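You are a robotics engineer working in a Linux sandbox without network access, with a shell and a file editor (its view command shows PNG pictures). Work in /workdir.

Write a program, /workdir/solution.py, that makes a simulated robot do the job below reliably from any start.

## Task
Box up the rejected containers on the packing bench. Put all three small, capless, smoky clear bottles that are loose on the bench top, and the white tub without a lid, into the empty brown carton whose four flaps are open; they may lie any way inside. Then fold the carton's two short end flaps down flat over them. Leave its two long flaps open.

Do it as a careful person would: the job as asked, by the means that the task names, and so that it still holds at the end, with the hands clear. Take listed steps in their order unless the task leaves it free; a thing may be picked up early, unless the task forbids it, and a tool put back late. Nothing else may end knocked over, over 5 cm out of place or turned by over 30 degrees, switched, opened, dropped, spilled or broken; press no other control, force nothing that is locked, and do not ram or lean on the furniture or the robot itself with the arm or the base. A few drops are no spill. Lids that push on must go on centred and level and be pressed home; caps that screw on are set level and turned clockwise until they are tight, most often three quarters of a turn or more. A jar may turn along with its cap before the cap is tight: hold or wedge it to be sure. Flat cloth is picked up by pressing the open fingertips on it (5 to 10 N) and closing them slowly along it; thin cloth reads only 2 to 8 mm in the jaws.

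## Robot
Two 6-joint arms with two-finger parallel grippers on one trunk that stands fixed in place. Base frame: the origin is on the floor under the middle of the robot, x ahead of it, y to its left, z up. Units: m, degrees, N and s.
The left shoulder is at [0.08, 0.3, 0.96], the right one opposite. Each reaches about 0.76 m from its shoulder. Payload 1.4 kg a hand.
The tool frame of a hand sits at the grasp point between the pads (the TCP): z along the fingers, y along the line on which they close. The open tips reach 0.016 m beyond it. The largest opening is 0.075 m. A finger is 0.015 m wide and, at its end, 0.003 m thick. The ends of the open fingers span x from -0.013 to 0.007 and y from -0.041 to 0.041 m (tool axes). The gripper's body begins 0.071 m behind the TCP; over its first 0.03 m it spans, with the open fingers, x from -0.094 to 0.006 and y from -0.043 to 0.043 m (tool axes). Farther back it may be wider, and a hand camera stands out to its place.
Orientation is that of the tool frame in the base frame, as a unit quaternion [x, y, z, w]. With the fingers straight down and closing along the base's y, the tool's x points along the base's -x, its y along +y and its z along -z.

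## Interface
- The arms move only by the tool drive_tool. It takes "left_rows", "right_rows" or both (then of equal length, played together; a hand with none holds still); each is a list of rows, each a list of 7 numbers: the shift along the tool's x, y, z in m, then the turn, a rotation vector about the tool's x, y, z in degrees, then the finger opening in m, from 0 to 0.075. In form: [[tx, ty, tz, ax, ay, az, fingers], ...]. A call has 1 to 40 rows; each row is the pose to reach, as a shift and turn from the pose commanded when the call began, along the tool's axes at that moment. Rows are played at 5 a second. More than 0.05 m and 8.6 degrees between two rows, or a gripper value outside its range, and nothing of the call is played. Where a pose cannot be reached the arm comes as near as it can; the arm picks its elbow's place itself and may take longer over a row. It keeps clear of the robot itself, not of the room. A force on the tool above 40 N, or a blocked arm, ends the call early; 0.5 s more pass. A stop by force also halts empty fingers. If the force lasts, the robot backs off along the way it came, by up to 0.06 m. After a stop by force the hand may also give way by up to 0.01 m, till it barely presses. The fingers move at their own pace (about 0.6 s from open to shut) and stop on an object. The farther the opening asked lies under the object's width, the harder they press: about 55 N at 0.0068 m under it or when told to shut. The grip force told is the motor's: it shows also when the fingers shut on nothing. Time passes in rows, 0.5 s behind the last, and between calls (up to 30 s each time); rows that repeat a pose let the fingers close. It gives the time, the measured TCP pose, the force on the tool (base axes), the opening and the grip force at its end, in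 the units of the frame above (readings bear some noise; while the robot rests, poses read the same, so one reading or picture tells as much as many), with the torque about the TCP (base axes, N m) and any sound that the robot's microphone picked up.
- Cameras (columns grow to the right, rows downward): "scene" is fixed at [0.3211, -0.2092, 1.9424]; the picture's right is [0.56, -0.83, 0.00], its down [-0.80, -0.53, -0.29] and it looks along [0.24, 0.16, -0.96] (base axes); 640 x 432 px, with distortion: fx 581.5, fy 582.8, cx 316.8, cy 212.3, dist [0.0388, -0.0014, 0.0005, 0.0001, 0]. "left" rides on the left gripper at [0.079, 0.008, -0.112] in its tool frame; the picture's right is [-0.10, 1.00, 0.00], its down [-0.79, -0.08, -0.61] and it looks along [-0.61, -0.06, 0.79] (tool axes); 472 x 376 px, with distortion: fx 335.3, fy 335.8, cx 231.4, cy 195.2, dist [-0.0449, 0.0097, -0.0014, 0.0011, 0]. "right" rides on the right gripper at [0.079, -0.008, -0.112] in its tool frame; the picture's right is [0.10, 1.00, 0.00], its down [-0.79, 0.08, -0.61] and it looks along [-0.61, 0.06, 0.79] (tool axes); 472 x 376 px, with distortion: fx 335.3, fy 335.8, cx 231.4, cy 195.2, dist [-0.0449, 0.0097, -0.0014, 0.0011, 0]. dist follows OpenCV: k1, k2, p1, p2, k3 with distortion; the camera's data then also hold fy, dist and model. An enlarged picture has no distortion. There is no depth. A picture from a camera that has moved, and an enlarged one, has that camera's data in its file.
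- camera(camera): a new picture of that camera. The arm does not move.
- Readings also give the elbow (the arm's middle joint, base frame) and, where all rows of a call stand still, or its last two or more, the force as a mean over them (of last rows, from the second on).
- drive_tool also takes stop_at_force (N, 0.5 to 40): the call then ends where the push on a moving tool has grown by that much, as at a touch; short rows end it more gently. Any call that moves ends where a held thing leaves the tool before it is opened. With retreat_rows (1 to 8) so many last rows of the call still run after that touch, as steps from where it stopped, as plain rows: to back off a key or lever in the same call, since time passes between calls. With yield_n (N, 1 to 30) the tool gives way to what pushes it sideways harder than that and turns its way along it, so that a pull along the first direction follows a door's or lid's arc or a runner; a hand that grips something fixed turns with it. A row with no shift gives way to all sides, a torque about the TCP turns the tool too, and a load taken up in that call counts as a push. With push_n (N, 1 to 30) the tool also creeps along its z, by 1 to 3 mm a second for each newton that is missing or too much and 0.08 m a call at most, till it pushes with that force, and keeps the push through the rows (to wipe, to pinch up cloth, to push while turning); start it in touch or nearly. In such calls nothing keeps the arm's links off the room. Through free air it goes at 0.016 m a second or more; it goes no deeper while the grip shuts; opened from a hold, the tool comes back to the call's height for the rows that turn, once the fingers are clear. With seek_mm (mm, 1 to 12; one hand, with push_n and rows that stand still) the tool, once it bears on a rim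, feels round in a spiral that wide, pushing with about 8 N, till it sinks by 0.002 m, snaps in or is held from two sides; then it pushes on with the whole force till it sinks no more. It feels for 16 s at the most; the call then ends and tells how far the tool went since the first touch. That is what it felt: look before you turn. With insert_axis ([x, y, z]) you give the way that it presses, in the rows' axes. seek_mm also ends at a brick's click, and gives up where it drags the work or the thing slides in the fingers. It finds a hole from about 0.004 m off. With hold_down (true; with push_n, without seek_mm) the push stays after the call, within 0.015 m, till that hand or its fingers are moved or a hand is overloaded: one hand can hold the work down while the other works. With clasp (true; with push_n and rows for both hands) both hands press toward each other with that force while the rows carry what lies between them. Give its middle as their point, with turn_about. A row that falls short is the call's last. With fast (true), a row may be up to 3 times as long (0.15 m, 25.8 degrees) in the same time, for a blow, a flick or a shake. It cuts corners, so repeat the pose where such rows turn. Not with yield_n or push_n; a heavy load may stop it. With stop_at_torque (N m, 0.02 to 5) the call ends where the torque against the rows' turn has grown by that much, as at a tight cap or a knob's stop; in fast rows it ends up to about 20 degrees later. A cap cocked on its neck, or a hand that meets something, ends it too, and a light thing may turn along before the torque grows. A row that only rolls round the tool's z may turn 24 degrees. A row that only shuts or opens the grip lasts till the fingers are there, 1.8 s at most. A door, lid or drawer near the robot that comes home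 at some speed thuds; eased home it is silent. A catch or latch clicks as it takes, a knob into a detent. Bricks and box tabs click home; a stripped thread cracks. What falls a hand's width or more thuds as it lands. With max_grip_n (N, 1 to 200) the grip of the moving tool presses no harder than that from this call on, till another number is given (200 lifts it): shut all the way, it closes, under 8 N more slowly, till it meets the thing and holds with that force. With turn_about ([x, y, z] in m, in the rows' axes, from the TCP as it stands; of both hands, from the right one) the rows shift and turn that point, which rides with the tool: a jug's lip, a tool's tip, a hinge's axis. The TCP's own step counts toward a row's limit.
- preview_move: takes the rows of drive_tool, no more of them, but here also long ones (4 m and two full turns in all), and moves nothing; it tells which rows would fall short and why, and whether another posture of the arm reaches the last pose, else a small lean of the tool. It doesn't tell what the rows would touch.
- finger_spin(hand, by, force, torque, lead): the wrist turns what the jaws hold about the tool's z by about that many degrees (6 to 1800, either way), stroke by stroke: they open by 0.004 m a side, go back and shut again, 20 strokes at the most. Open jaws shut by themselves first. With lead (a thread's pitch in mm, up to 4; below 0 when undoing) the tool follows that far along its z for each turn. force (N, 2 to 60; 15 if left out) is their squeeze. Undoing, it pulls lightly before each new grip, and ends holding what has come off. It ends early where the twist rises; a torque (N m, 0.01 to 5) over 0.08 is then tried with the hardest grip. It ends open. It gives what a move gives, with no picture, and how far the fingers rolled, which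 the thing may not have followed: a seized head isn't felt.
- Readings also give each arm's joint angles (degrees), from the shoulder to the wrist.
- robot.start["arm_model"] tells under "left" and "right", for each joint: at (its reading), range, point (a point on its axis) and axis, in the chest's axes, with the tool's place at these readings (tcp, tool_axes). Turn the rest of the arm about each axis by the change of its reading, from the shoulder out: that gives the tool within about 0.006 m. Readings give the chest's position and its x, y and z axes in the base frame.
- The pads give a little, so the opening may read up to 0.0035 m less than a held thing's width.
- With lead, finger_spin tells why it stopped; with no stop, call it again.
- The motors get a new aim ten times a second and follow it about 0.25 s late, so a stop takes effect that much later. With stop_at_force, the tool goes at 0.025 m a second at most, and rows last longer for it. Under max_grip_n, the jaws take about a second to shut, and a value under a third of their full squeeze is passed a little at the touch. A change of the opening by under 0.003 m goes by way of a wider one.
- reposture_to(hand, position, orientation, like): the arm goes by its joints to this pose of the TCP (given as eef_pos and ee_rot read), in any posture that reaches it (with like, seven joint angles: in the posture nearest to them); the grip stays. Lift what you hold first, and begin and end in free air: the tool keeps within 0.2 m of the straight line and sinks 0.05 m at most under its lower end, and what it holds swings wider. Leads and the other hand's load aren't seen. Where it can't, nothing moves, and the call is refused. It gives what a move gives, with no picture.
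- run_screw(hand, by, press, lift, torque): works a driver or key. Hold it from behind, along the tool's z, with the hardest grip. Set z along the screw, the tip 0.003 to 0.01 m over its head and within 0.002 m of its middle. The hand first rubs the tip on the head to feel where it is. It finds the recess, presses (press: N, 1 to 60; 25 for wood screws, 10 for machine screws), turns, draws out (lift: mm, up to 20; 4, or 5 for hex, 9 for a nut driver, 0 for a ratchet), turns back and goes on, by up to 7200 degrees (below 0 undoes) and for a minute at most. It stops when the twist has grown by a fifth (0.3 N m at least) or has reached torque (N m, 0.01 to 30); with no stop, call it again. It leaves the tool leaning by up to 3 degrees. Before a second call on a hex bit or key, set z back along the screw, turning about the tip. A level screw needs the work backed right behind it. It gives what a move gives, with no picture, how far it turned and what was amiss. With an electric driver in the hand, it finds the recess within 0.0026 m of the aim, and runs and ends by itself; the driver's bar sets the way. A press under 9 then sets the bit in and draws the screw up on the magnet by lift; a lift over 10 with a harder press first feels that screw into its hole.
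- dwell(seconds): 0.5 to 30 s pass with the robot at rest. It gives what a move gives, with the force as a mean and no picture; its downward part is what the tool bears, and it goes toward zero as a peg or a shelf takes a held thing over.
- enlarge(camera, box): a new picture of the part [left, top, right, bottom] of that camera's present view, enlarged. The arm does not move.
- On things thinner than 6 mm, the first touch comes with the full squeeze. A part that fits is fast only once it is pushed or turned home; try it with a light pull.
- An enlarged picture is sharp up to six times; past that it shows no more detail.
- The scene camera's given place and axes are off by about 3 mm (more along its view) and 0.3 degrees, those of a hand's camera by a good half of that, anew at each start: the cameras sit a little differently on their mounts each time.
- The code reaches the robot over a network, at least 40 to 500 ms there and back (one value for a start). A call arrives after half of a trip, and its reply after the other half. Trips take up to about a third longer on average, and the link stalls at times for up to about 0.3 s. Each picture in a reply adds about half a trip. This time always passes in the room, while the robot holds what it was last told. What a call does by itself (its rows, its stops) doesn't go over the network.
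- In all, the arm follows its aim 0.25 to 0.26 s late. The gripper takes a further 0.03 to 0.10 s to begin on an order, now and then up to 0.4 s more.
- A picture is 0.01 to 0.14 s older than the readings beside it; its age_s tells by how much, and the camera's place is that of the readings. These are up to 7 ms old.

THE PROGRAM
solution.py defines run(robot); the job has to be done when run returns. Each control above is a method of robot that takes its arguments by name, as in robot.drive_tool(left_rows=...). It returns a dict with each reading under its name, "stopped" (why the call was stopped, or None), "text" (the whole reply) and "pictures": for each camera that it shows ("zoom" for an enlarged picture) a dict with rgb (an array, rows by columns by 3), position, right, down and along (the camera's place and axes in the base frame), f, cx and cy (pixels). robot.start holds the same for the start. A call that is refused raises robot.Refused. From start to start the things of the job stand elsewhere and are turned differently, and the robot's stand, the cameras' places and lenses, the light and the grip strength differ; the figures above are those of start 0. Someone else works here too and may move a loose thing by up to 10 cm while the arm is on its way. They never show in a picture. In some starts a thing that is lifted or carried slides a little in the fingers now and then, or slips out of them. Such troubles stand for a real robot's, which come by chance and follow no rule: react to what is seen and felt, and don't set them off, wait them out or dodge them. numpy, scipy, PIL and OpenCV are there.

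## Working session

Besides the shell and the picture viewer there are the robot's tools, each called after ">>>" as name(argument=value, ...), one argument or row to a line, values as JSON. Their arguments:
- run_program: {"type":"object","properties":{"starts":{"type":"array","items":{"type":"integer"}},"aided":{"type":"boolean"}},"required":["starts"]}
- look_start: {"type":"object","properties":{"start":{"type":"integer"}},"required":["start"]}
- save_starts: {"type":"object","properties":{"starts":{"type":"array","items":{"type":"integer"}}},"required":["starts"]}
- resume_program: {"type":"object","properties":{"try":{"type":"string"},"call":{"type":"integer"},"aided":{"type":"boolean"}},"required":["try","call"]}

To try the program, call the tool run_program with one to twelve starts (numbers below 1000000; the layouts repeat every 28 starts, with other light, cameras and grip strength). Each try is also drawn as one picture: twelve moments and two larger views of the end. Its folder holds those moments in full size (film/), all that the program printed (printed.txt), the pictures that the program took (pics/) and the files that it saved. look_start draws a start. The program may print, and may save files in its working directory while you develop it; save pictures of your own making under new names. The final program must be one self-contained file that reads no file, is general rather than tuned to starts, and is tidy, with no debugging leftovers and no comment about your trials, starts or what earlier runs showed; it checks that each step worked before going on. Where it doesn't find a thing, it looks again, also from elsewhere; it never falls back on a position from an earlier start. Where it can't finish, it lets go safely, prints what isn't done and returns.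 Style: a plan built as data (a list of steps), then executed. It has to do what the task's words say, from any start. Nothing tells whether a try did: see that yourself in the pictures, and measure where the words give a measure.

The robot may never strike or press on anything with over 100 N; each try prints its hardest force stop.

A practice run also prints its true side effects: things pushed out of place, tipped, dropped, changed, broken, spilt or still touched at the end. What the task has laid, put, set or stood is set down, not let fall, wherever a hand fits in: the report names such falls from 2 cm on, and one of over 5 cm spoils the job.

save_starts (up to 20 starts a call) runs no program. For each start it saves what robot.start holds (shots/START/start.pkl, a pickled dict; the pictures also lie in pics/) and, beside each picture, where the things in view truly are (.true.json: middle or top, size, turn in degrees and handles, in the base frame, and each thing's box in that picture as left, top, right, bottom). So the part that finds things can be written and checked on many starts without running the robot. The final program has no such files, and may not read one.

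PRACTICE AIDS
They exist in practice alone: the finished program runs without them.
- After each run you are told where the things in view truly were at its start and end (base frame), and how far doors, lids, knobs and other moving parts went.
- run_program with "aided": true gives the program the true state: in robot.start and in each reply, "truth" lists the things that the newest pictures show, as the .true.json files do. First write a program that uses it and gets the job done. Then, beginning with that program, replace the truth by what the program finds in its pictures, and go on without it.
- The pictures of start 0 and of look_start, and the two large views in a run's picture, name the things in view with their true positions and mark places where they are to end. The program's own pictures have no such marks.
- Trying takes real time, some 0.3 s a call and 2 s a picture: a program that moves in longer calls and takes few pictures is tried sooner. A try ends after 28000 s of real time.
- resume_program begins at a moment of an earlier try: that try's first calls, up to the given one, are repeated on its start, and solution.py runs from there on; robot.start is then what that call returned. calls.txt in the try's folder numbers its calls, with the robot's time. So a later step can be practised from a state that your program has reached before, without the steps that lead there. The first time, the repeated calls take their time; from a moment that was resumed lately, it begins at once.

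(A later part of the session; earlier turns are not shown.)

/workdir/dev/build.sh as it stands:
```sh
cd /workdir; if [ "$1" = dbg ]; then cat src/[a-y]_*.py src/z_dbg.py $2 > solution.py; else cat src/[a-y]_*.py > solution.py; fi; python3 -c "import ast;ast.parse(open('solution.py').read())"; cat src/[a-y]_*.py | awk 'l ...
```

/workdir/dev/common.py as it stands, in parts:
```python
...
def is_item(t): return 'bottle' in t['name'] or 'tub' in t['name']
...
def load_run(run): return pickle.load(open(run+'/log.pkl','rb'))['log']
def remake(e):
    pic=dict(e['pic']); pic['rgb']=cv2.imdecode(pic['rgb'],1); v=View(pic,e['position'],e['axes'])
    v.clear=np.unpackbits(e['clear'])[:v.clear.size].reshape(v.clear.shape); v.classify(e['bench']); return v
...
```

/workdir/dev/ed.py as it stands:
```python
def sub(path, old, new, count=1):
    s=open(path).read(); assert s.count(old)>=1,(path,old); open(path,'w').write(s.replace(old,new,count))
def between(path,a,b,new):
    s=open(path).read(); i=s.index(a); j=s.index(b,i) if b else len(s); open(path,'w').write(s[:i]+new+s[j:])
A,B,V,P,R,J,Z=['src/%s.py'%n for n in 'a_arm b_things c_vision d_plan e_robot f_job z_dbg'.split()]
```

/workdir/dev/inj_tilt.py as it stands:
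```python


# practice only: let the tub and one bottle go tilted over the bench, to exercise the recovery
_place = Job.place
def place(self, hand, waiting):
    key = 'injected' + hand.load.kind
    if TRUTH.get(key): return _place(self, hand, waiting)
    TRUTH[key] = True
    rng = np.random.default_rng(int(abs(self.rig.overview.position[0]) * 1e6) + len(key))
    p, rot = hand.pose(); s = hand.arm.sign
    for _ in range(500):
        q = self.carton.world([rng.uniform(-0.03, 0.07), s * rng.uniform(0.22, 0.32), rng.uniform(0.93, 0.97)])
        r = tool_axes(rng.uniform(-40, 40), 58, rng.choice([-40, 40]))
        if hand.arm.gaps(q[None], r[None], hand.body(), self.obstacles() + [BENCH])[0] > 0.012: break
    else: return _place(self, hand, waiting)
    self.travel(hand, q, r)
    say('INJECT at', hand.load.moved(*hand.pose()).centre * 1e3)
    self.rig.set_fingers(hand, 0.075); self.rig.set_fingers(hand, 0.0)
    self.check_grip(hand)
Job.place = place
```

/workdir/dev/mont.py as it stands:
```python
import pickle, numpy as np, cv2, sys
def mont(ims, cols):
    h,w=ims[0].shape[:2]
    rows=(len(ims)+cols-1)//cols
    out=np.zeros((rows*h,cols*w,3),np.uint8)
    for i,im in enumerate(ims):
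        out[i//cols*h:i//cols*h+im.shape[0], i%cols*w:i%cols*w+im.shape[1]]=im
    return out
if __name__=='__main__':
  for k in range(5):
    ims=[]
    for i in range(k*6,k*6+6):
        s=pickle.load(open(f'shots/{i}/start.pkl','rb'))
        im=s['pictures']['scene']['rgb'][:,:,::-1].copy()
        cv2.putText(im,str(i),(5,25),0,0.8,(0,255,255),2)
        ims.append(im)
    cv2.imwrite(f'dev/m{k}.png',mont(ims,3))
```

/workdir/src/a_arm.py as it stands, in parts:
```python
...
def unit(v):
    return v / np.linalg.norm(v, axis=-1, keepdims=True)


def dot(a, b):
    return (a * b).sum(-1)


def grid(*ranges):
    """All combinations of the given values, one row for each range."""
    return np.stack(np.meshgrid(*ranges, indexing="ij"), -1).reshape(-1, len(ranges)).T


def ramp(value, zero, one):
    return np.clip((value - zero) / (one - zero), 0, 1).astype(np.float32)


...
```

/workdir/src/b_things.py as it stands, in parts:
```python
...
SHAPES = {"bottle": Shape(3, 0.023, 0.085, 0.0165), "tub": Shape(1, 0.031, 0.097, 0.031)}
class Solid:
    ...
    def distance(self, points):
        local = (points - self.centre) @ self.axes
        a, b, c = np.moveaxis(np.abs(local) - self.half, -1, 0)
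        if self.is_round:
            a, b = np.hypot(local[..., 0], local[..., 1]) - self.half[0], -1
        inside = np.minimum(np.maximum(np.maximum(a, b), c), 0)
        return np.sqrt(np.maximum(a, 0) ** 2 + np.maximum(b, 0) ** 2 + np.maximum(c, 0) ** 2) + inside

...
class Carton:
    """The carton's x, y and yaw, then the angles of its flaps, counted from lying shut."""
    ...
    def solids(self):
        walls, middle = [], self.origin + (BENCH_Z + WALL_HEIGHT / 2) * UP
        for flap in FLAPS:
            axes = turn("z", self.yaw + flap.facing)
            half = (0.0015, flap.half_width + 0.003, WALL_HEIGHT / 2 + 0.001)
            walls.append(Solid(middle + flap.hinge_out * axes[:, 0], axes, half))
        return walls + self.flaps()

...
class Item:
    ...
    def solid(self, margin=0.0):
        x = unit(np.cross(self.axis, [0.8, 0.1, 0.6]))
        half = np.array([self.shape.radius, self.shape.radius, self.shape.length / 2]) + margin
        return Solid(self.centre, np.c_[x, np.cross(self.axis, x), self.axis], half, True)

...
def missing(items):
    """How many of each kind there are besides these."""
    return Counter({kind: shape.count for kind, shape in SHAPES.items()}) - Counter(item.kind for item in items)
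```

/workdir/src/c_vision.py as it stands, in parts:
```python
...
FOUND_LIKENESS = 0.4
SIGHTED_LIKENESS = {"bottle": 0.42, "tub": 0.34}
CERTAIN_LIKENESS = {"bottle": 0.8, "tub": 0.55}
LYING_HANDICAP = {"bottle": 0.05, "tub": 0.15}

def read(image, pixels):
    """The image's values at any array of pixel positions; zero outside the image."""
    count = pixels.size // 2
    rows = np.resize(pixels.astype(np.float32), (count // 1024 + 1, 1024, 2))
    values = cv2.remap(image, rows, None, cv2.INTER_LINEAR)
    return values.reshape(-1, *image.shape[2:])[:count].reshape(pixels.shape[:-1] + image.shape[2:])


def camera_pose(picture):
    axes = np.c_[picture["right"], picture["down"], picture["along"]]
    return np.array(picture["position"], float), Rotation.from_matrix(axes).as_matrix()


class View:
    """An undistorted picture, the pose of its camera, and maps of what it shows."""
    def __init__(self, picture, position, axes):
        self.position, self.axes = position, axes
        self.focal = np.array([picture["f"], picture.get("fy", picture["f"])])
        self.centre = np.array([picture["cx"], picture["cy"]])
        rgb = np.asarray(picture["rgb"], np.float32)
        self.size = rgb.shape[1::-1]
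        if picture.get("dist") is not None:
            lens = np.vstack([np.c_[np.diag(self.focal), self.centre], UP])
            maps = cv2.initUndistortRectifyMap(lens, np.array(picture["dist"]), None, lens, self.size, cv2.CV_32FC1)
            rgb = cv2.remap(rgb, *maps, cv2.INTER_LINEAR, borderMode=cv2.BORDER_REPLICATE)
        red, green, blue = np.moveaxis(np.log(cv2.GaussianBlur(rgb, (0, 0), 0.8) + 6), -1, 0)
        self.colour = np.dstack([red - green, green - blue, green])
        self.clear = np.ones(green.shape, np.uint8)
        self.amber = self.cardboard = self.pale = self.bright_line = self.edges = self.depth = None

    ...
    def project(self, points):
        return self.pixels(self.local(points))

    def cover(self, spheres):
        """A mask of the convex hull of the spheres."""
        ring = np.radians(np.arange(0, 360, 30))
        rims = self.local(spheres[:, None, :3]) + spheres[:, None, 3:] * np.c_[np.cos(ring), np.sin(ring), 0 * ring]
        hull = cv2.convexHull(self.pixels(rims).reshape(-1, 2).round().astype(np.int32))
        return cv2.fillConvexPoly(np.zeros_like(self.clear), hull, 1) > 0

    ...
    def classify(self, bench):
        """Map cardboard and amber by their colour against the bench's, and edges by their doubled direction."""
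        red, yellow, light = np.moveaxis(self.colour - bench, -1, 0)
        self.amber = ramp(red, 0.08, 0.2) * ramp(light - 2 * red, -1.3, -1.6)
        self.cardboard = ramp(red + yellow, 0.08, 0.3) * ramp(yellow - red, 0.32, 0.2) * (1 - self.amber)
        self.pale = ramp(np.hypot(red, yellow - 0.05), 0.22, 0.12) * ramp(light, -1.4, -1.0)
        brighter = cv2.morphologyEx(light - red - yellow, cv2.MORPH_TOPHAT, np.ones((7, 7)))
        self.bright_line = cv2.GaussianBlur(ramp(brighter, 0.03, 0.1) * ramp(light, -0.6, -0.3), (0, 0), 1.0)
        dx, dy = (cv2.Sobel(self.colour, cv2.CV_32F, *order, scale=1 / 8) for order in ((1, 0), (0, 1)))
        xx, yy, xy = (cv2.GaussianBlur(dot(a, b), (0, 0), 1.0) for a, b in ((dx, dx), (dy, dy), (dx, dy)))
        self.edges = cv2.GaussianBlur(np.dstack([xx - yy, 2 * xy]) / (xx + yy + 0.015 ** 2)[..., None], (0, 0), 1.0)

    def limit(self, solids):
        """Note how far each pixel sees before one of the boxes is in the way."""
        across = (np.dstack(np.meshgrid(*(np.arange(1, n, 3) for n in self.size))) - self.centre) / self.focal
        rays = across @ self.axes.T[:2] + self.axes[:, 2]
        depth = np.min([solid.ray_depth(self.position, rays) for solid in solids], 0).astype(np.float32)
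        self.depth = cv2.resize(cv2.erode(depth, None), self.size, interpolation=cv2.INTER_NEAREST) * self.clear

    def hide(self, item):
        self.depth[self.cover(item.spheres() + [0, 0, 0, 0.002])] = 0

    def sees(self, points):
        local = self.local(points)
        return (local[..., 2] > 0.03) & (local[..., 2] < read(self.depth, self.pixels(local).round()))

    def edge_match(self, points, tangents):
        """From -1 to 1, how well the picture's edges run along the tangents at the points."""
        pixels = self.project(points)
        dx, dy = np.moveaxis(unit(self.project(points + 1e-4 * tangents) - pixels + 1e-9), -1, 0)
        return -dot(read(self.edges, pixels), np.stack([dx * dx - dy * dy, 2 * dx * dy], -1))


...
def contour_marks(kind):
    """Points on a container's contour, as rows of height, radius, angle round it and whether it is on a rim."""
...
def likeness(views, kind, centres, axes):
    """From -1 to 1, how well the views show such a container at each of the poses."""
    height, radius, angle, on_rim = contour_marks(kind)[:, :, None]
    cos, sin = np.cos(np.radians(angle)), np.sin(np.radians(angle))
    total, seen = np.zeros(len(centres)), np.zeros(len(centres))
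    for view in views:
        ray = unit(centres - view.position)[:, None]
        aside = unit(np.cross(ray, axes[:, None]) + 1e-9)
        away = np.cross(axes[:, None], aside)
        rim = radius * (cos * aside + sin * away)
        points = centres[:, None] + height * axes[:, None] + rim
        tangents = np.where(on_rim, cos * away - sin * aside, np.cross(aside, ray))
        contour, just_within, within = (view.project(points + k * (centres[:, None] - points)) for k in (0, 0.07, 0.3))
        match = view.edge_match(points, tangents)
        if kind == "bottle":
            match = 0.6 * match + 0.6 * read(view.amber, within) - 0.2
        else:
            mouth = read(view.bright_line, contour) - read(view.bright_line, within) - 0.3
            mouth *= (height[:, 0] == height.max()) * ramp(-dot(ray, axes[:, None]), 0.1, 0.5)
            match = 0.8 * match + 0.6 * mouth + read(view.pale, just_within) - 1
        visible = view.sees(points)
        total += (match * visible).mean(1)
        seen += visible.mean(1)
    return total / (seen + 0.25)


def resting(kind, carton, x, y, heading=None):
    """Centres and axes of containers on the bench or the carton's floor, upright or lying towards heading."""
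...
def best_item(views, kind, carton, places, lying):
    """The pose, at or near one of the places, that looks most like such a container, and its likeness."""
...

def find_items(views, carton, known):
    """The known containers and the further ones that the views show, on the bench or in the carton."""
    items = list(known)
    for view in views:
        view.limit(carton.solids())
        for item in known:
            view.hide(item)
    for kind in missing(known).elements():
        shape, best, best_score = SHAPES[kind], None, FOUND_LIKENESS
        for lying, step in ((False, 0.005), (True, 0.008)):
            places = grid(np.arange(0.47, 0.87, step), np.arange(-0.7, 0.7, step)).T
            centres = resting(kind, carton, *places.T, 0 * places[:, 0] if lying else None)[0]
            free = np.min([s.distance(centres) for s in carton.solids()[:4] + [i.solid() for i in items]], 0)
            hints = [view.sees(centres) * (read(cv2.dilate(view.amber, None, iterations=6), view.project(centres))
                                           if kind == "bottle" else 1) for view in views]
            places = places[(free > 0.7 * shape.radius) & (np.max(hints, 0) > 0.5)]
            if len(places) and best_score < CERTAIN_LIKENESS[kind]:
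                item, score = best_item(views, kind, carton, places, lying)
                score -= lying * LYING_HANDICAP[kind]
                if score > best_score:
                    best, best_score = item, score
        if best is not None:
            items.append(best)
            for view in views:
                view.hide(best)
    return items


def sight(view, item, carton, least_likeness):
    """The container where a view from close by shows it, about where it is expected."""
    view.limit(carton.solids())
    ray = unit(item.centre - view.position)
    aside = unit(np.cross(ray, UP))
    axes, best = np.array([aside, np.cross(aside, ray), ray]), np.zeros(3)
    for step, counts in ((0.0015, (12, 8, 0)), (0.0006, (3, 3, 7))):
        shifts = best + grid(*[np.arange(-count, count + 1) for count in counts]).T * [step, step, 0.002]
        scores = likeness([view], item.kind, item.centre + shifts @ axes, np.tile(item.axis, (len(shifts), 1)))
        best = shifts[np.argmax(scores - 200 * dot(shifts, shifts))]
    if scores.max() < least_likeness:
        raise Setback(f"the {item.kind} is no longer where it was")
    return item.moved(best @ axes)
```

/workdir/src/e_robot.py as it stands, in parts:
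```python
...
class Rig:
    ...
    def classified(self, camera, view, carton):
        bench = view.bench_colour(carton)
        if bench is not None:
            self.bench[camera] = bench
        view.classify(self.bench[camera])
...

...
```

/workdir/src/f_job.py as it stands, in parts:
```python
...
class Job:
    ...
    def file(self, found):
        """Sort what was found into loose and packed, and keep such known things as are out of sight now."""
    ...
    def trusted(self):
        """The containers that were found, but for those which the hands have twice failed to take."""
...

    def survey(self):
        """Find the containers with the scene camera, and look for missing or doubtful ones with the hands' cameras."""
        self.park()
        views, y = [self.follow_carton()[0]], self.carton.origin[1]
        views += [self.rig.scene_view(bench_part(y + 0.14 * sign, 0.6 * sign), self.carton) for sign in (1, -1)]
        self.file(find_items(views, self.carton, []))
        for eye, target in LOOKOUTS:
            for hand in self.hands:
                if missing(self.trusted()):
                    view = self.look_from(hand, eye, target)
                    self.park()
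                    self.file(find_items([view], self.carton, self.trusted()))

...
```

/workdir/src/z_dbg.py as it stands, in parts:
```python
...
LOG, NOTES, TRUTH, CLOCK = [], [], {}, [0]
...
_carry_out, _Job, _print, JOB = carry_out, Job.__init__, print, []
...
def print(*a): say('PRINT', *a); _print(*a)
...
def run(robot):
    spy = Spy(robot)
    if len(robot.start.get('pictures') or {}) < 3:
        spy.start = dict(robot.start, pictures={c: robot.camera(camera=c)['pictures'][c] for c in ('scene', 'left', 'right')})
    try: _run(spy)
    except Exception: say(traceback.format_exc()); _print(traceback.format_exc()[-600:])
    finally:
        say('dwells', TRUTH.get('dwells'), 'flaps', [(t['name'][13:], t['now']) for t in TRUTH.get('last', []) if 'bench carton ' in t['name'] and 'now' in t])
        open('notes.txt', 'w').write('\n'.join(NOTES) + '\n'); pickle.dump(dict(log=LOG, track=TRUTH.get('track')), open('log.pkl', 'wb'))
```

```bash
cd /workdir; export OMP_NUM_THREADS=1; cat > /tmp/e.py <<'E'
exec(open('dev/ed.py').read())
sub(V,"self.amber = self.cardboard = self.pale = self.bright_line = self.edges = self.depth = None","self.amber = self.cardboard = self.pale = self.white = self.bright_line = self.edges = self.depth = None")
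sub(V,"        brighter = cv2.morphologyEx(light - red - yellow, cv2.MORPH_TOPHAT, np.ones((7, 7)))","        self.white = (light - red - yellow).astype(np.float32)\n        brighter = cv2.morphologyEx(self.white, cv2.MORPH_TOPHAT, np.ones((7, 7)))")
between(V,"        contour, just_within, within =","        visible = view.sees(points)",'''        without, contour, just_within, within = (view.project(points + k * (centres[:, None] - points))
                                                 for k in (-0.2, 0, 0.07, 0.3))
        match = view.edge_match(points, tangents)
        if kind == "bottle":
            match = 0.6 * match + 0.6 * read(view.amber, within) - 0.2
        elif axes[0, 2] < 0.5:  # a lying tub shows as a patch that is whiter than its surroundings
            contrast = ramp(read(view.white, within) - read(view.white, without), 0, 0.3)
            match = 0.5 * match + 0.7 * contrast + read(view.pale, within) - 1.25
        else:
            mouth = read(view.bright_line, contour) - read(view.bright_line, within) - 0.3
            mouth *= (height[:, 0] == height.max()) * ramp(-dot(ray, axes[:, None]), 0.1, 0.5)
            match = 0.8 * match + 0.6 * mouth + read(view.pale, just_within) - 1
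''')
between(V,"            hints = [view.sees(centres)","            if len(places) and",'''            hints = [view.sees(centres) * read(view.hints(kind, lying), view.project(centres)) for view in views]
            places = places[(free > 0.7 * shape.radius) & (np.max(hints, 0) > 0.5)]
''')
sub(V,"    def limit(self, solids):",'''    def hints(self, kind, lying):
        """A map of where such a container is worth looking for."""
        if kind == "bottle":
            return cv2.dilate(self.amber, None, iterations=6)
        return self.pale * (self.white > 0.1) if lying else self.clear

    def limit(self, solids):''')
E
python3 /tmp/e.py; cat > dev/s15.py <<'E'
exec(open('dev/common.py').read())
def search(vs,c,hide=None):
    for v in vs:
        v.limit(c.solids())
        if hide is not None: v.depth[v.cover(np.array([[*hide,0.06]]))]=0
    places=grid(np.arange(0.47,0.87,0.008),np.arange(-0.7,0.7,0.008)).T
    centres=resting('tub',c,*places.T,0*places[:,0])[0]
    free=np.min([s.distance(centres) for s in c.solids()[:4]],0)
    h=[v.sees(centres)*read(v.hints('tub',True),v.project(centres)) for v in vs]
    places=places[(free>0.7*0.031)&(np.max(h,0)>0.5)]
    if not len(places): return None,-1,0
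    return *best_item(vs,'tub',c,places,True),len(places)
if sys.argv[1]=='pos':
  for run,t in (('113',222.8),('121',97),('124',129.7),('125',209.1),('126',102.6)):
    L=load_run('runs/024_start'+run); sc=[e for e in L if abs(e['t']-t)<2 and e['cam']=='scene']; hs=[e for e in L if e['t']>t and e['cam']!='scene'][:6]
    c=Carton(sc[-1]['carton']); tr=np.array([x for e in sc for x in e['truth'] if 'tub' in x['name']][0]['centre'])
    for es in [sc]+[[h] for h in hs]:
        vs=[remake(e) for e in es]; it,s,n=search(vs,c); it2,s2,_=search(vs,c,tr)
        print(run,es[0]['cam'],n,it and ((it.centre-tr)*1e3).round(),'%.2f'%s,'| hidden',it2 and (it2.centre*1e3).round(),'%.2f'%s2)
else:
  for run in sorted(glob.glob('runs/01[379]_*')+glob.glob('runs/02[01]_*')):
    if not os.path.exists(run+'/log.pkl'): continue
    sc=[e for e in load_run(run) if e['step'].startswith('find the cont') and e['cam']=='scene'][:3]
    if len(sc)<3: continue
    c=Carton(sc[-1]['carton']); tr=np.array([x for e in sc for x in e['truth'] if 'tub' in x['name']][0]['centre'])
    vs=[remake(e) for e in sc]; it,s,n=search(vs,c); it2,s2,_=search(vs,c,tr)
    print(run[5:],n,'upright as lying',it and np.linalg.norm(it.centre-tr)<0.05,'%.2f'%s,'| hidden',it2 and (it2.centre*1e3).round(),'%.2f'%s2)
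E
(python3 dev/s15.py pos > /tmp/a0.txt & python3 dev/s15.py neg > /tmp/a1.txt; wait); cat /tmp/a0.txt /tmp/a1.txt
```

```text
113 scene 591 [ 1. -1.  1.] 0.66 | hidden [851. 178. 851.] 0.50
113 left 259 [ 15. -10.   1.] 0.49 | hidden [ 470. -564.  851.] 0.37
113 right 68 [-158.  181.    1.] 0.37 | hidden [480. 620. 851.] 0.37
113 left 510 [11. -2.  1.] 0.50 | hidden [499. 592. 851.] 0.13
113 right 139 [  161. -1144.     1.] 0.27 | hidden [ 799. -705.  851.] 0.27
113 left 113 [  144. -1108.     1.] 0.35 | hidden [ 782. -669.  851.] 0.35
113 right 138 [-144.  129.    1.] 0.11 | hidden [494. 568. 851.] 0.11
121 scene 694 [-1. -5.  1.] 0.74 | hidden [852.  20. 851.] 0.50
121 left 293 [ 1. -8.  1.] 0.54 | hidden [690. 279. 851.] 0.35
121 right 228 [ 254. -482.    1.] 0.09 | hidden [ 855. -172.  851.] 0.09
121 left 181 [ 4. -6.  1.] 0.63 | hidden [694. 290. 851.] 0.33
121 right 185 [ 196. -989.    1.] 0.38 | hidden [ 797. -679.  851.] 0.38
121 left 82 [ 175. -932.    1.] 0.36 | hidden [ 776. -622.  851.] 0.36
121 right 78 [ 4. 62.  1.] 0.25 | hidden [ 770. -228.  851.] 0.19
124 scene 510 [-1. -1.  1.] 0.68 | hidden [760. 144. 851.] 0.49
124 left 558 [-4. -2.  1.] 0.51 | hidden [ 468. -259.  851.] 0.52
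124 right 116 [ -59. -664.    1.] 0.18 | hidden [ 634. -358.  851.] 0.18
124 left 202 [-14.   2.   1.] 0.54 | hidden [834. 249. 851.] 0.22
124 right 189 [ 100. -954.    1.] 0.30 | hidden [ 793. -648.  851.] 0.30
124 left 34 [  89. -164.    1.] 0.17 | hidden [782. 142. 851.] 0.17
124 right 127 [-198.  310.    1.] 0.30 | hidden [495. 616. 851.] 0.30
125 scene 211 [-1.  4.  1.] 0.46 | hidden [ 862. -617.  851.] 0.43
125 left 440 [1. 2. 1.] 0.55 | hidden [ 525. -363.  851.] 0.45
125 right 565 [-172.   18.    1.] 0.43 | hidden [514. 326. 851.] 0.43
125 left 583 [-4.  5.  1.] 0.51 | hidden [782. 668. 851.] 0.23
125 right 309 [ 164. -969.    1.] 0.32 | hidden [ 850. -661.  851.] 0.32
125 left 239 [  8. -93.   1.] 0.37 | hidden [694. 215. 851.] 0.37
125 right 24 [-132.  368.    1.] 0.14 | hidden [554. 676. 851.] 0.14
126 scene 571 [2. 1. 1.] 0.64 | hidden [849. 183. 851.] 0.49
126 left 277 [ 3. -1.  1.] 0.58 | hidden [677. 220. 851.] 0.38
126 right 232 [-44. 358.   1.] 0.38 | hidden [531. 624. 851.] 0.38
126 left 195 [-1.  4.  1.] 0.52 | hidden [870. 171. 851.] 0.35
126 right 408 [  95. -759.    1.] 0.25 | hidden [ 670. -493.  851.] 0.25
126 left 27 [ 294. -151.    1.] 0.21 | hidden [869. 115. 851.] 0.21
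126 right 10 [-57.  42.   1.] 0.21 | hidden [518. 296. 851.] 0.23
013_start73 397 upright as lying False 0.49 | hidden [867.  -9. 851.] 0.49
013_start74 490 upright as lying False 0.62 | hidden [852. -77. 851.] 0.62
013_start75 720 upright as lying False 0.46 | hidden [818. 153. 851.] 0.46
013_start82 902 upright as lying False 0.45 | hidden [784. 260. 851.] 0.45
017_start64 566 upright as lying False 0.53 | hidden [836. -25. 851.] 0.53
017_start76 540 upright as lying False 0.54 | hidden [870.  -3. 851.] 0.54
017_start77 667 upright as lying False 0.50 | hidden [855. -21. 851.] 0.50
017_start78 923 upright as lying False 0.46 | hidden [ 815. -631.  851.] 0.46
017_start81 435 upright as lying False 0.48 | hidden [845. 225. 851.] 0.48
017_start83 217 upright as lying False 0.36 | hidden [863. -63. 851.] 0.36
019_start103 284 upright as lying False 0.42 | hidden [ 860. -656.  851.] 0.42
019_start110 94 upright as lying False 0.38 | hidden [724. 186. 851.] 0.38
019_start57 892 upright as lying False 0.46 | hidden [858. -50. 851.] 0.46
019_start59 754 upright as lying False 0.46 | hidden [853. 301. 851.] 0.46
019_start76 543 upright as lying False 0.54 | hidden [870.  -3. 851.] 0.54
019_start81 433 upright as lying False 0.48 | hidden [845. 225. 851.] 0.48
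020_start117 713 upright as lying False 0.47 | hidden [ 820. -634.  851.] 0.47
020_start119 421 upright as lying False 0.45 | hidden [857. 298. 851.] 0.45
020_start120 436 upright as lying False 0.43 | hidden [ 813. -662.  851.] 0.43
020_start123 515 upright as lying False 0.48 | hidden [858. 254. 851.] 0.48
020_start129 630 upright as lying False 0.51 | hidden [842. -13. 851.] 0.51
020_start139 887 upright as lying False 0.53 | hidden [752.  87. 851.] 0.53
021_start112 480 upright as lying False 0.53 | hidden [858. -32. 851.] 0.53
021_start114 585 upright as lying False 0.57 | hidden [756.  84. 851.] 0.57
021_start116 958 upright as lying False 0.48 | hidden [809. 145. 851.] 0.48
021_start118 189 upright as lying False 0.46 | hidden [855. 251. 851.] 0.46
021_start122 715 upright as lying False 0.46 | hidden [760. 143. 851.] 0.46
```

```bash
cd /workdir; export OMP_NUM_THREADS=1; cat > dev/s16.py <<'E'
exec(open('dev/s15.py').read().split("if sys.argv[1]")[0])
def parts(views,it):
    centres,axes=it.centre[None],it.axis[None]
    height, radius, angle, on_rim = contour_marks('tub')[:, :, None]
    cos, sin = np.cos(np.radians(angle)), np.sin(np.radians(angle)); out=[]
    for view in views:
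        ray = unit(centres - view.position)[:, None]
        aside = unit(np.cross(ray, axes[:, None]) + 1e-9); away = np.cross(axes[:, None], aside)
        points = centres[:, None] + height * axes[:, None] + radius * (cos * aside + sin * away)
        tangents = np.where(on_rim, cos * away - sin * aside, np.cross(aside, ray))
        wo,wi,mid=(view.project(points + k * (centres[:, None] - points)) for k in (-0.2,0.3,0.7))
        vis=view.sees(points)
        if vis.any():
            f=lambda a:a[vis].mean()
            out.append('vis %.2f edge %.2f con %.2f pale %.2f white %.2f wmin %.2f'%(vis.mean(),f(view.edge_match(points,tangents)),f(ramp(read(view.white,wi)-read(view.white,wo),0,0.3)),f(read(view.pale,wi)),f(read(view.white,wi)),np.percentile(read(view.white,mid)[vis],10)))
    return ' | '.join(out)
for run,t in (('113',222.8),('121',97),('124',129.7),('125',209.1),('126',102.6)):
    L=load_run('runs/024_start'+run); sc=[e for e in L if abs(e['t']-t)<2 and e['cam']=='scene']; hs=[e for e in L if e['t']>t and e['cam']!='scene'][:3]
    c=Carton(sc[-1]['carton']); tr=np.array([x for e in sc for x in e['truth'] if 'tub' in x['name']][0]['centre'])
    for es in [sc]+[[h] for h in hs]:
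        vs=[remake(e) for e in es]; it,s,n=search(vs,c); print('POS' if np.linalg.norm(it.centre-tr)<0.03 else 'neg',run,es[0]['cam'][0],'%.2f'%s,parts(vs,it))
for run in '013_start74 017_start64 017_start76 020_start139 021_start114 021_start122 013_start82'.split():
    sc=[e for e in load_run('runs/'+run) if e['step'].startswith('find the cont') and e['cam']=='scene'][:3]
    c=Carton(sc[-1]['carton']); vs=[remake(e) for e in sc]; it,s,n=search(vs,c); print('neg',(it.centre*1e3).round(),'%.2f'%s,parts(vs,it))
E
python3 dev/s16.py
```

```text
POS 113 s 0.66 vis 1.00 edge 0.75 con 1.00 pale 1.00 white 0.47 wmin 0.48
POS 113 l 0.49 vis 0.69 edge 0.49 con 0.97 pale 1.00 white 0.27 wmin 0.28
neg 113 r 0.37 vis 0.58 edge 0.41 con 0.82 pale 1.00 white -0.21 wmin 0.05
POS 113 l 0.50 vis 1.00 edge 0.42 con 0.97 pale 1.00 white 0.35 wmin 0.29
POS 121 s 0.74 vis 0.92 edge 0.77 con 1.00 pale 1.00 white 0.52 wmin 0.61 | vis 1.00 edge 0.77 con 1.00 pale 1.00 white 0.45 wmin 0.54
POS 121 l 0.54 vis 0.89 edge 0.79 con 0.78 pale 1.00 white 0.16 wmin 0.31
neg 121 r 0.09 vis 1.00 edge 0.19 con 0.39 pale 1.00 white 0.08 wmin 0.07
POS 121 l 0.63 vis 1.00 edge 0.74 con 0.96 pale 1.00 white 0.38 wmin 0.38
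POS 124 s 0.68 vis 1.00 edge 0.81 con 1.00 pale 1.00 white 0.47 wmin 0.55
POS 124 l 0.51 vis 1.00 edge 0.65 con 0.80 pale 1.00 white 0.44 wmin 0.54
neg 124 r 0.18 vis 0.75 edge 0.23 con 0.53 pale 1.00 white 0.06 wmin 0.03
POS 124 l 0.54 vis 1.00 edge 0.62 con 0.89 pale 1.00 white 0.48 wmin 0.51
POS 125 s 0.46 vis 0.08 edge 0.85 con 0.37 pale 0.00 white 0.00 wmin 0.00 | vis 1.00 edge 0.58 con 0.89 pale 1.00 white 0.46 wmin 0.49
POS 125 l 0.55 vis 1.00 edge 0.76 con 0.83 pale 0.98 white 0.27 wmin 0.16
neg 125 r 0.43 vis 0.64 edge 0.55 con 0.82 pale 1.00 white 0.14 wmin 0.16
POS 125 l 0.51 vis 1.00 edge 0.63 con 0.81 pale 1.00 white 0.20 wmin 0.22
POS 126 s 0.64 vis 0.22 edge 0.68 con 0.87 pale 0.81 white 0.40 wmin 0.00 | vis 1.00 edge 0.77 con 1.00 pale 1.00 white 0.47 wmin 0.52
POS 126 l 0.58 vis 0.86 edge 0.83 con 0.84 pale 1.00 white 0.31 wmin 0.52
neg 126 r 0.38 vis 0.33 edge 0.70 con 0.81 pale 1.00 white 0.12 wmin 0.08
POS 126 l 0.52 vis 1.00 edge 0.81 con 0.72 pale 1.00 white 0.18 wmin 0.49
neg [852. -77. 851.] 0.62 vis 0.78 edge 0.76 con 0.93 pale 1.00 white 0.59 wmin 0.57 | vis 0.58 edge 0.89 con 0.96 pale 0.82 white 0.46 wmin 0.00
neg [836. -25. 851.] 0.53 vis 1.00 edge 0.51 con 0.72 pale 1.00 white 0.56 wmin 0.60 | vis 0.06 edge -0.05 con 1.00 pale 0.00 white 0.00 wmin 0.00 | vis 0.64 edge 0.84 con 1.00 pale 1.00 white 0.49 wmin 0.26
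neg [870.  -3. 851.] 0.54 vis 0.31 edge 0.72 con 0.82 pale 1.00 white 0.47 wmin 0.45 | vis 0.72 edge 0.56 con 0.62 pale 1.00 white 0.45 wmin 0.44 | vis 0.53 edge 0.77 con 1.00 pale 1.00 white 0.33 wmin 0.33
neg [752.  87. 851.] 0.53 vis 0.58 edge 0.40 con 0.98 pale 1.00 white 0.27 wmin -0.68 | vis 0.58 edge 0.41 con 1.00 pale 0.99 white 0.28 wmin -0.64
neg [756.  84. 851.] 0.57 vis 0.56 edge 0.49 con 1.00 pale 1.00 white 0.41 wmin -0.22 | vis 0.56 edge 0.51 con 1.00 pale 0.99 white 0.36 wmin -0.25
neg [760. 143. 851.] 0.46 vis 0.53 edge 0.57 con 0.93 pale 0.88 white 0.26 wmin 0.49 | vis 0.53 edge 0.59 con 0.93 pale 0.88 white 0.17 wmin 0.38
neg [784. 260. 851.] 0.45 vis 0.75 edge 0.48 con 0.76 pale 1.00 white -0.03 wmin -0.00 | vis 0.92 edge 0.36 con 0.83 pale 1.00 white -0.08 wmin -0.02
```

```bash
cd /workdir; export OMP_NUM_THREADS=1; cat > /tmp/e.py <<'E'
exec(open('dev/ed.py').read())
between(V,"    def hints(self, kind, lying):","    def limit(self, solids):","")
between(V,"CERTAIN_LIKENESS =","\n\ndef read","")
sub(V,"contrast = ramp(read(view.white, within) - read(view.white, without), 0, 0.3)\n            match = 0.5 * match + 0.7 * contrast + read(view.pale, within) - 1.25",
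"contrast = ramp(read(view.white, within) - read(view.white, without), 0, 0.3)\n            match = 0.5 * match + 0.7 * contrast * read(view.pale, within) - 0.25")
between(V,"def find_items(","def sight(",'''def hinted(view, first_view, kind, lying, centres):
    """Where a container is worth looking for: a bottle near amber, a fallen tub where there is new white."""
    pixels = view.project(centres)
    if kind == "bottle":
        return read(cv2.dilate(view.amber, None, iterations=6), pixels) > 0.5
    before = read(cv2.dilate(first_view.white, None, iterations=2), first_view.project(centres))
    return not lying or read(view.white * view.pale, pixels) > np.maximum(before, 0) + 0.15


def find_items(views, first_view, carton, known):
    """The known containers and the further ones that the views show, on the bench or in the carton."""
    items = list(known)
    for view in views:
        view.limit(carton.solids())
        for item in known:
            view.hide(item)
    for kind in missing(known).elements():
        best, best_score = None, FOUND_LIKENESS
        for lying, step in ((False, 0.005), (True, 0.008)):
            places = grid(np.arange(0.47, 0.87, step), np.arange(-0.7, 0.7, step)).T
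            centres = resting(kind, carton, *places.T, 0 * places[:, 0] if lying else None)[0]
            free = np.min([s.distance(centres) for s in carton.solids()[:4] + [i.solid() for i in items]], 0)
            hints = [view.sees(centres) & hinted(view, first_view, kind, lying, centres) for view in views]
            places = places[(free > 0.7 * SHAPES[kind].radius) & np.any(hints, 0)]
            if len(places):
                item, score = best_item(views, kind, carton, places, lying)
                if score > best_score:
                    best, best_score = item, score
        if best is not None:
            items.append(best)
            for view in views:
                view.hide(best)
    return items


''')
sub(J,"        self.file(find_items(views, self.carton, []))","        first_view = self.rig.classified(\"scene\", self.rig.overview, self.carton)\n        self.file(find_items(views, first_view, self.carton, []))")
sub(J,"find_items([view], self.carton, self.trusted())","find_items([view], first_view, self.carton, self.trusted())")
sub(Z,"pickle.dump(dict(log=LOG,","pickle.dump(dict(first=JOB and JOB[0].rig.overview.picture, log=LOG,")
E
python3 /tmp/e.py; sed -n 1,12p src/c_vision.py; ls runs/024_start113 runs/024_start113/pics | head -20; ls shots | wc -l
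```

```text
# ---------------------------------------------------------------- seeing

# Colours are logarithms: of red over green, of green over blue, and of green.
BENCH_COLOUR = np.array([0.03, 0.1, 4.9])
FOUND_LIKENESS = 0.4
SIGHTED_LIKENESS = {"bottle": 0.42, "tub": 0.34}


def read(image, pixels):
    """The image's values at any array of pixel positions; zero outside the image."""
runs/024_start113:
calls.txt
film
film.png
log.pkl
notes.txt
pics
printed.txt
solution.py

runs/024_start113/pics:
000_left.json
000_left.png
000_right.json
000_right.png
000_scene.json
000_scene.png
004_zoom.json
004_zoom.png
006_zoom.json
40
```

```bash
cd /workdir; export OMP_NUM_THREADS=1; cat runs/024_start113/pics/000_scene.json | head -c 600; cat >> dev/common.py <<'E'
def first_of(run,bench):
    pic=json.load(open(run+'/pics/000_scene.json')); pic['rgb']=cv2.imread(run+'/pics/000_scene.png')[...,::-1]
    v=View(pic,*camera_pose(pic)); v.classify(bench); return v
E
cat > dev/s11.py <<'E'
exec(open('dev/common.py').read())
_b=best_item; rec=[]
def best_item(views,kind,carton,places,lying):
    r=_b(views,kind,carton,places,lying); rec.append((kind,lying,r[1])); return r
n=0; margins=[]; lies=[]
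runs=sorted(glob.glob('runs/01[379]_*')+glob.glob('runs/02[014]_*'))[int(sys.argv[1])::2]
for run in runs:
    if not os.path.exists(run+'/log.pkl'): continue
    L=[e for e in load_run(run) if e['cam']=='scene' and e['carton'] is not None]; seen=set()
    for k in range(len(L)-2):
        es=L[k:k+3]
        if es[2]['t']-es[0]['t']>3.5 or es[0]['step'].startswith(('calib','find the cart','fold')): continue
        tr={tuple(t['centre']):t for e in es for t in e['truth'] if is_item(t)}
        if tuple(sorted(tr)) in seen: continue
        seen.add(tuple(sorted(tr))); tr=tr.values()
        rec.clear(); found=find_items([remake(e) for e in es],first_of(run,es[0]['bench']),Carton(es[-1]['carton']),[]); n+=1
        bad=[(t['centre'],t['tilt']) for t in tr if not any(np.linalg.norm(i.centre-t['centre'])<0.018 and i.upright==(t['tilt']<45) for i in found)]
        if bad: print(run[5:],es[0]['t'],bad,[(i.kind[0],(i.centre*1e3).round(),i.upright) for i in found if i.kind=='tub' or bad[0][0][2]<0.87],['%s%s%.2f'%(k[0],'~'*l,s) for k,l,s in rec])
        t=[t for t in tr if 'tub' in t['name']]; s=[r[2] for r in rec if r[0]=='tub']
        if t and t[0]['tilt']<5 and len(s)>1: margins.append((round(s[0]-s[1],2),round(s[1],2)))
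        if t and t[0]['tilt']>80: lies.append(round(s[-1],2))
print(n,np.array(sorted(margins)[:12]).T,np.array(lies))
E
(timeout 560 python3 dev/s11.py 0 > /tmp/a0.txt & timeout 560 python3 dev/s11.py 1 > /tmp/a1.txt; wait); cat /tmp/a0.txt /tmp/a1.txt
```

```text
{"position": [0.2588, 0.1494, 1.9822], "right": [-0.3155, -0.9489, 0.0], "down": [-0.9063, 0.3014, -0.2963], "along": [0.2811, -0.0935, -0.9551], "f": 581.5, "cx": 316.8, "cy": 212.3, "fy": 582.8, "dist": [0.0388, -0.0014, 0.0005, 0.0001, 0], "model": "radial", "age_s": 0.07}017_start77 192.1 [([0.56, 0.046, 0.875], 0)] [] ['b0.75', 'b~0.50', 'b0.69', 'b~0.50', 'b0.67', 'b~0.43', 't0.38', 't~-0.02']
017_start77 237.3 [([0.56, 0.046, 0.875], 0)] [] ['b0.74', 'b~0.46', 'b0.72', 'b~0.43', 'b0.66', 'b~0.43', 't0.39', 't~0.11']
019_start57 270.0 [([0.535, 0.051, 0.875], 0)] [] ['b0.73', 'b~0.53', 'b0.73', 'b~0.53', 'b0.69', 'b~0.53', 't0.38', 't~0.21']
019_start76 191.7 [([0.585, -0.024, 0.875], 0)] [] ['b0.81', 'b~0.54', 'b0.64', 'b~0.56', 'b0.44', 'b~0.33', 't0.38', 't~0.28']
019_start76 243.5 [([0.585, -0.024, 0.875], 0)] [] ['b0.81', 'b~0.54', 'b0.80', 'b~0.50', 'b0.44', 'b~0.33', 't0.37', 't~0.28']
024_start121 193.1 [([0.565, -0.19, 0.842], 90)] [('b', array([ 585., -397.,  862.]), True), ('b', array([690., 236., 862.]), True), ('t', array([600., 305., 851.]), False)] ['b0.76', 'b~0.47', 'b0.51', 'b~0.36', 'b0.37', 'b~0.36', 't0.28', 't~0.74']
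024_start121 304.0 [([0.565, -0.19, 0.842], 90)] [('b', array([587.,  88., 868.]), True), ('b', array([690., 236., 862.]), True), ('t', array([600., 305., 851.]), False)] ['b0.82', 'b~0.37', 'b0.51', 'b~0.36', 'b0.38', 'b~0.36', 't0.27', 't~0.74']
024_start121 425.1 [([0.565, -0.19, 0.842], 90)] [('b', array([587.,  88., 868.]), True), ('b', array([602., -76., 868.]), True), ('t', array([599., 303., 851.]), False)] ['b0.81', 'b~0.42', 'b0.72', 'b~0.42', 'b0.37', 'b~0.36', 't0.27', 't~0.74']
92 [[0.07 0.08 0.1  0.1  0.17 0.17 0.18 0.19 0.2  0.21 0.21 0.21]
 [0.42 0.42 0.28 0.28 0.21 0.46 0.23 0.23 0.23 0.32 0.32 0.42]] [0.74 0.74 0.74 0.74 0.74 0.52 0.52 0.51]
017_start76 190.4 [([0.587, -0.022, 0.875], 0)] [] ['b0.81', 'b~0.52', 'b0.65', 'b~0.46', 'b0.52', 'b~0.43', 't0.39', 't~0.28']
017_start76 241.2 [([0.24, 0.389, 0.973], 47), ([0.587, -0.022, 0.875], 0)] [] ['b0.81', 'b~0.52', 'b0.52', 'b~0.43', 'b0.06', 'b~0.14', 't0.38', 't~0.28']
017_start83 137.9 [([0.646, -0.027, 0.875], 0)] [] ['b0.85', 'b~0.58', 'b0.78', 'b~0.52', 'b0.74', 'b~0.56', 't0.38', 't~0.20']
019_start110 247.2 [([0.673, 0.007, 0.875], 0)] [('t', array([682., -19., 857.]), False)] ['b0.78', 'b~0.54', 'b0.76', 'b~0.55', 'b0.73', 'b~0.52', 't0.51', 't~0.55']
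021_start114 96.0 [([0.656, -0.149, 0.88], 41)] [('t', array([ 656., -154.,  857.]), False)] ['b0.64', 'b~0.54', 'b0.62', 'b~0.35', 'b0.53', 'b~0.27', 't0.53', 't~0.62']
021_start114 144.4 [([0.656, -0.149, 0.88], 41)] [('t', array([ 656., -154.,  857.]), False)] ['b0.78', 'b~0.54', 'b0.64', 'b~0.54', 'b0.62', 'b~0.36', 't0.53', 't~0.62']
021_start114 192.9 [([0.656, -0.149, 0.88], 41)] [('t', array([ 656., -154.,  857.]), False)] ['b0.80', 'b~0.54', 'b0.78', 'b~0.54', 'b0.65', 'b~0.54', 't0.54', 't~0.62']
021_start114 245.7 [([0.656, -0.149, 0.88], 41)] [('t', array([ 657., -155.,  857.]), False)] ['b0.80', 'b~0.56', 'b0.78', 'b~0.56', 'b0.77', 'b~0.58', 't0.57', 't~0.62']
86 [[-0.04  0.03  0.1   0.11  0.11  0.11  0.12  0.12  0.14  0.14  0.15  0.16]
 [ 0.55  0.5   0.45  0.28  0.28  0.45  0.3   0.31  0.33  0.43  0.43  0.38]] [0.66 0.66 0.68 0.68 0.69 0.68 0.67 0.67 0.67 0.66 0.61 0.61]
```

```bash
cd /workdir; export OMP_NUM_THREADS=1; sed -i 's/read(view.pale, within) - 0.25/read(view.pale, within) - 0.31/' src/c_vision.py; cat > dev/s17.py <<'E'
exec(open('dev/common.py').read())
_b=best_item; rec=[]
def best_item(views,kind,carton,places,lying):
    r=_b(views,kind,carton,places,lying); rec.append((kind,lying,r[1],r[0])); return r
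for run,t in (('113',222.8),('121',97),('124',129.7),('125',209.1),('126',102.6)):
    run='runs/024_start'+run
    L=load_run(run); sc=[e for e in L if abs(e['t']-t)<2 and e['cam']=='scene']; hs=[e for e in L if e['t']>t and e['cam']!='scene'][:6]
    c=Carton(sc[-1]['carton']); tr=np.array([x for e in sc for x in e['truth'] if 'tub' in x['name']][0]['centre']); first=first_of(run,sc[0]['bench'])
    known=[i for i in find_items([remake(e) for e in sc],first,c,[]) if i.kind=='bottle']; out=''
    for e in hs:
        rec.clear(); find_items([remake(e)],first,c,known); r=[x for x in rec if x[0]=='tub' and x[1]]
        out+=' | %s %s'%(e['cam'][0],r and '%s %.2f'%('POS' if np.linalg.norm(r[0][3].centre-tr)<0.03 else (r[0][3].centre[:2]*1e3).round(),r[0][2]))
    print(run[-3:],out)
E
python3 dev/s17.py
```

```text
113  | l POS 0.45 | r [] | l POS 0.46 | r [ 767. -706.] 0.14 | l [ 760. -598.] 0.30 | r []
121  | l POS 0.48 | r [] | l POS 0.58 | r [ 790. -674.] 0.33 | l [ 776. -622.] 0.33 | r [598. 357.] 0.21
124  | l POS 0.46 | r [] | l POS 0.49 | r [ 779. -642.] 0.22 | l [744. 148.] 0.18 | r []
125  | l POS 0.51 | r [514. 326.] 0.39 | l POS 0.46 | r [ 850. -661.] 0.29 | l [ 834. -661.] 0.23 | r []
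126  | l POS 0.54 | r [] | l POS 0.47 | r [ 782. -707.] 0.21 | l [] | r [526. 325.] 0.10
```

```bash
cd /workdir; sh dev/build.sh dbg dev/inj_tilt.py
```

```text
1243
```

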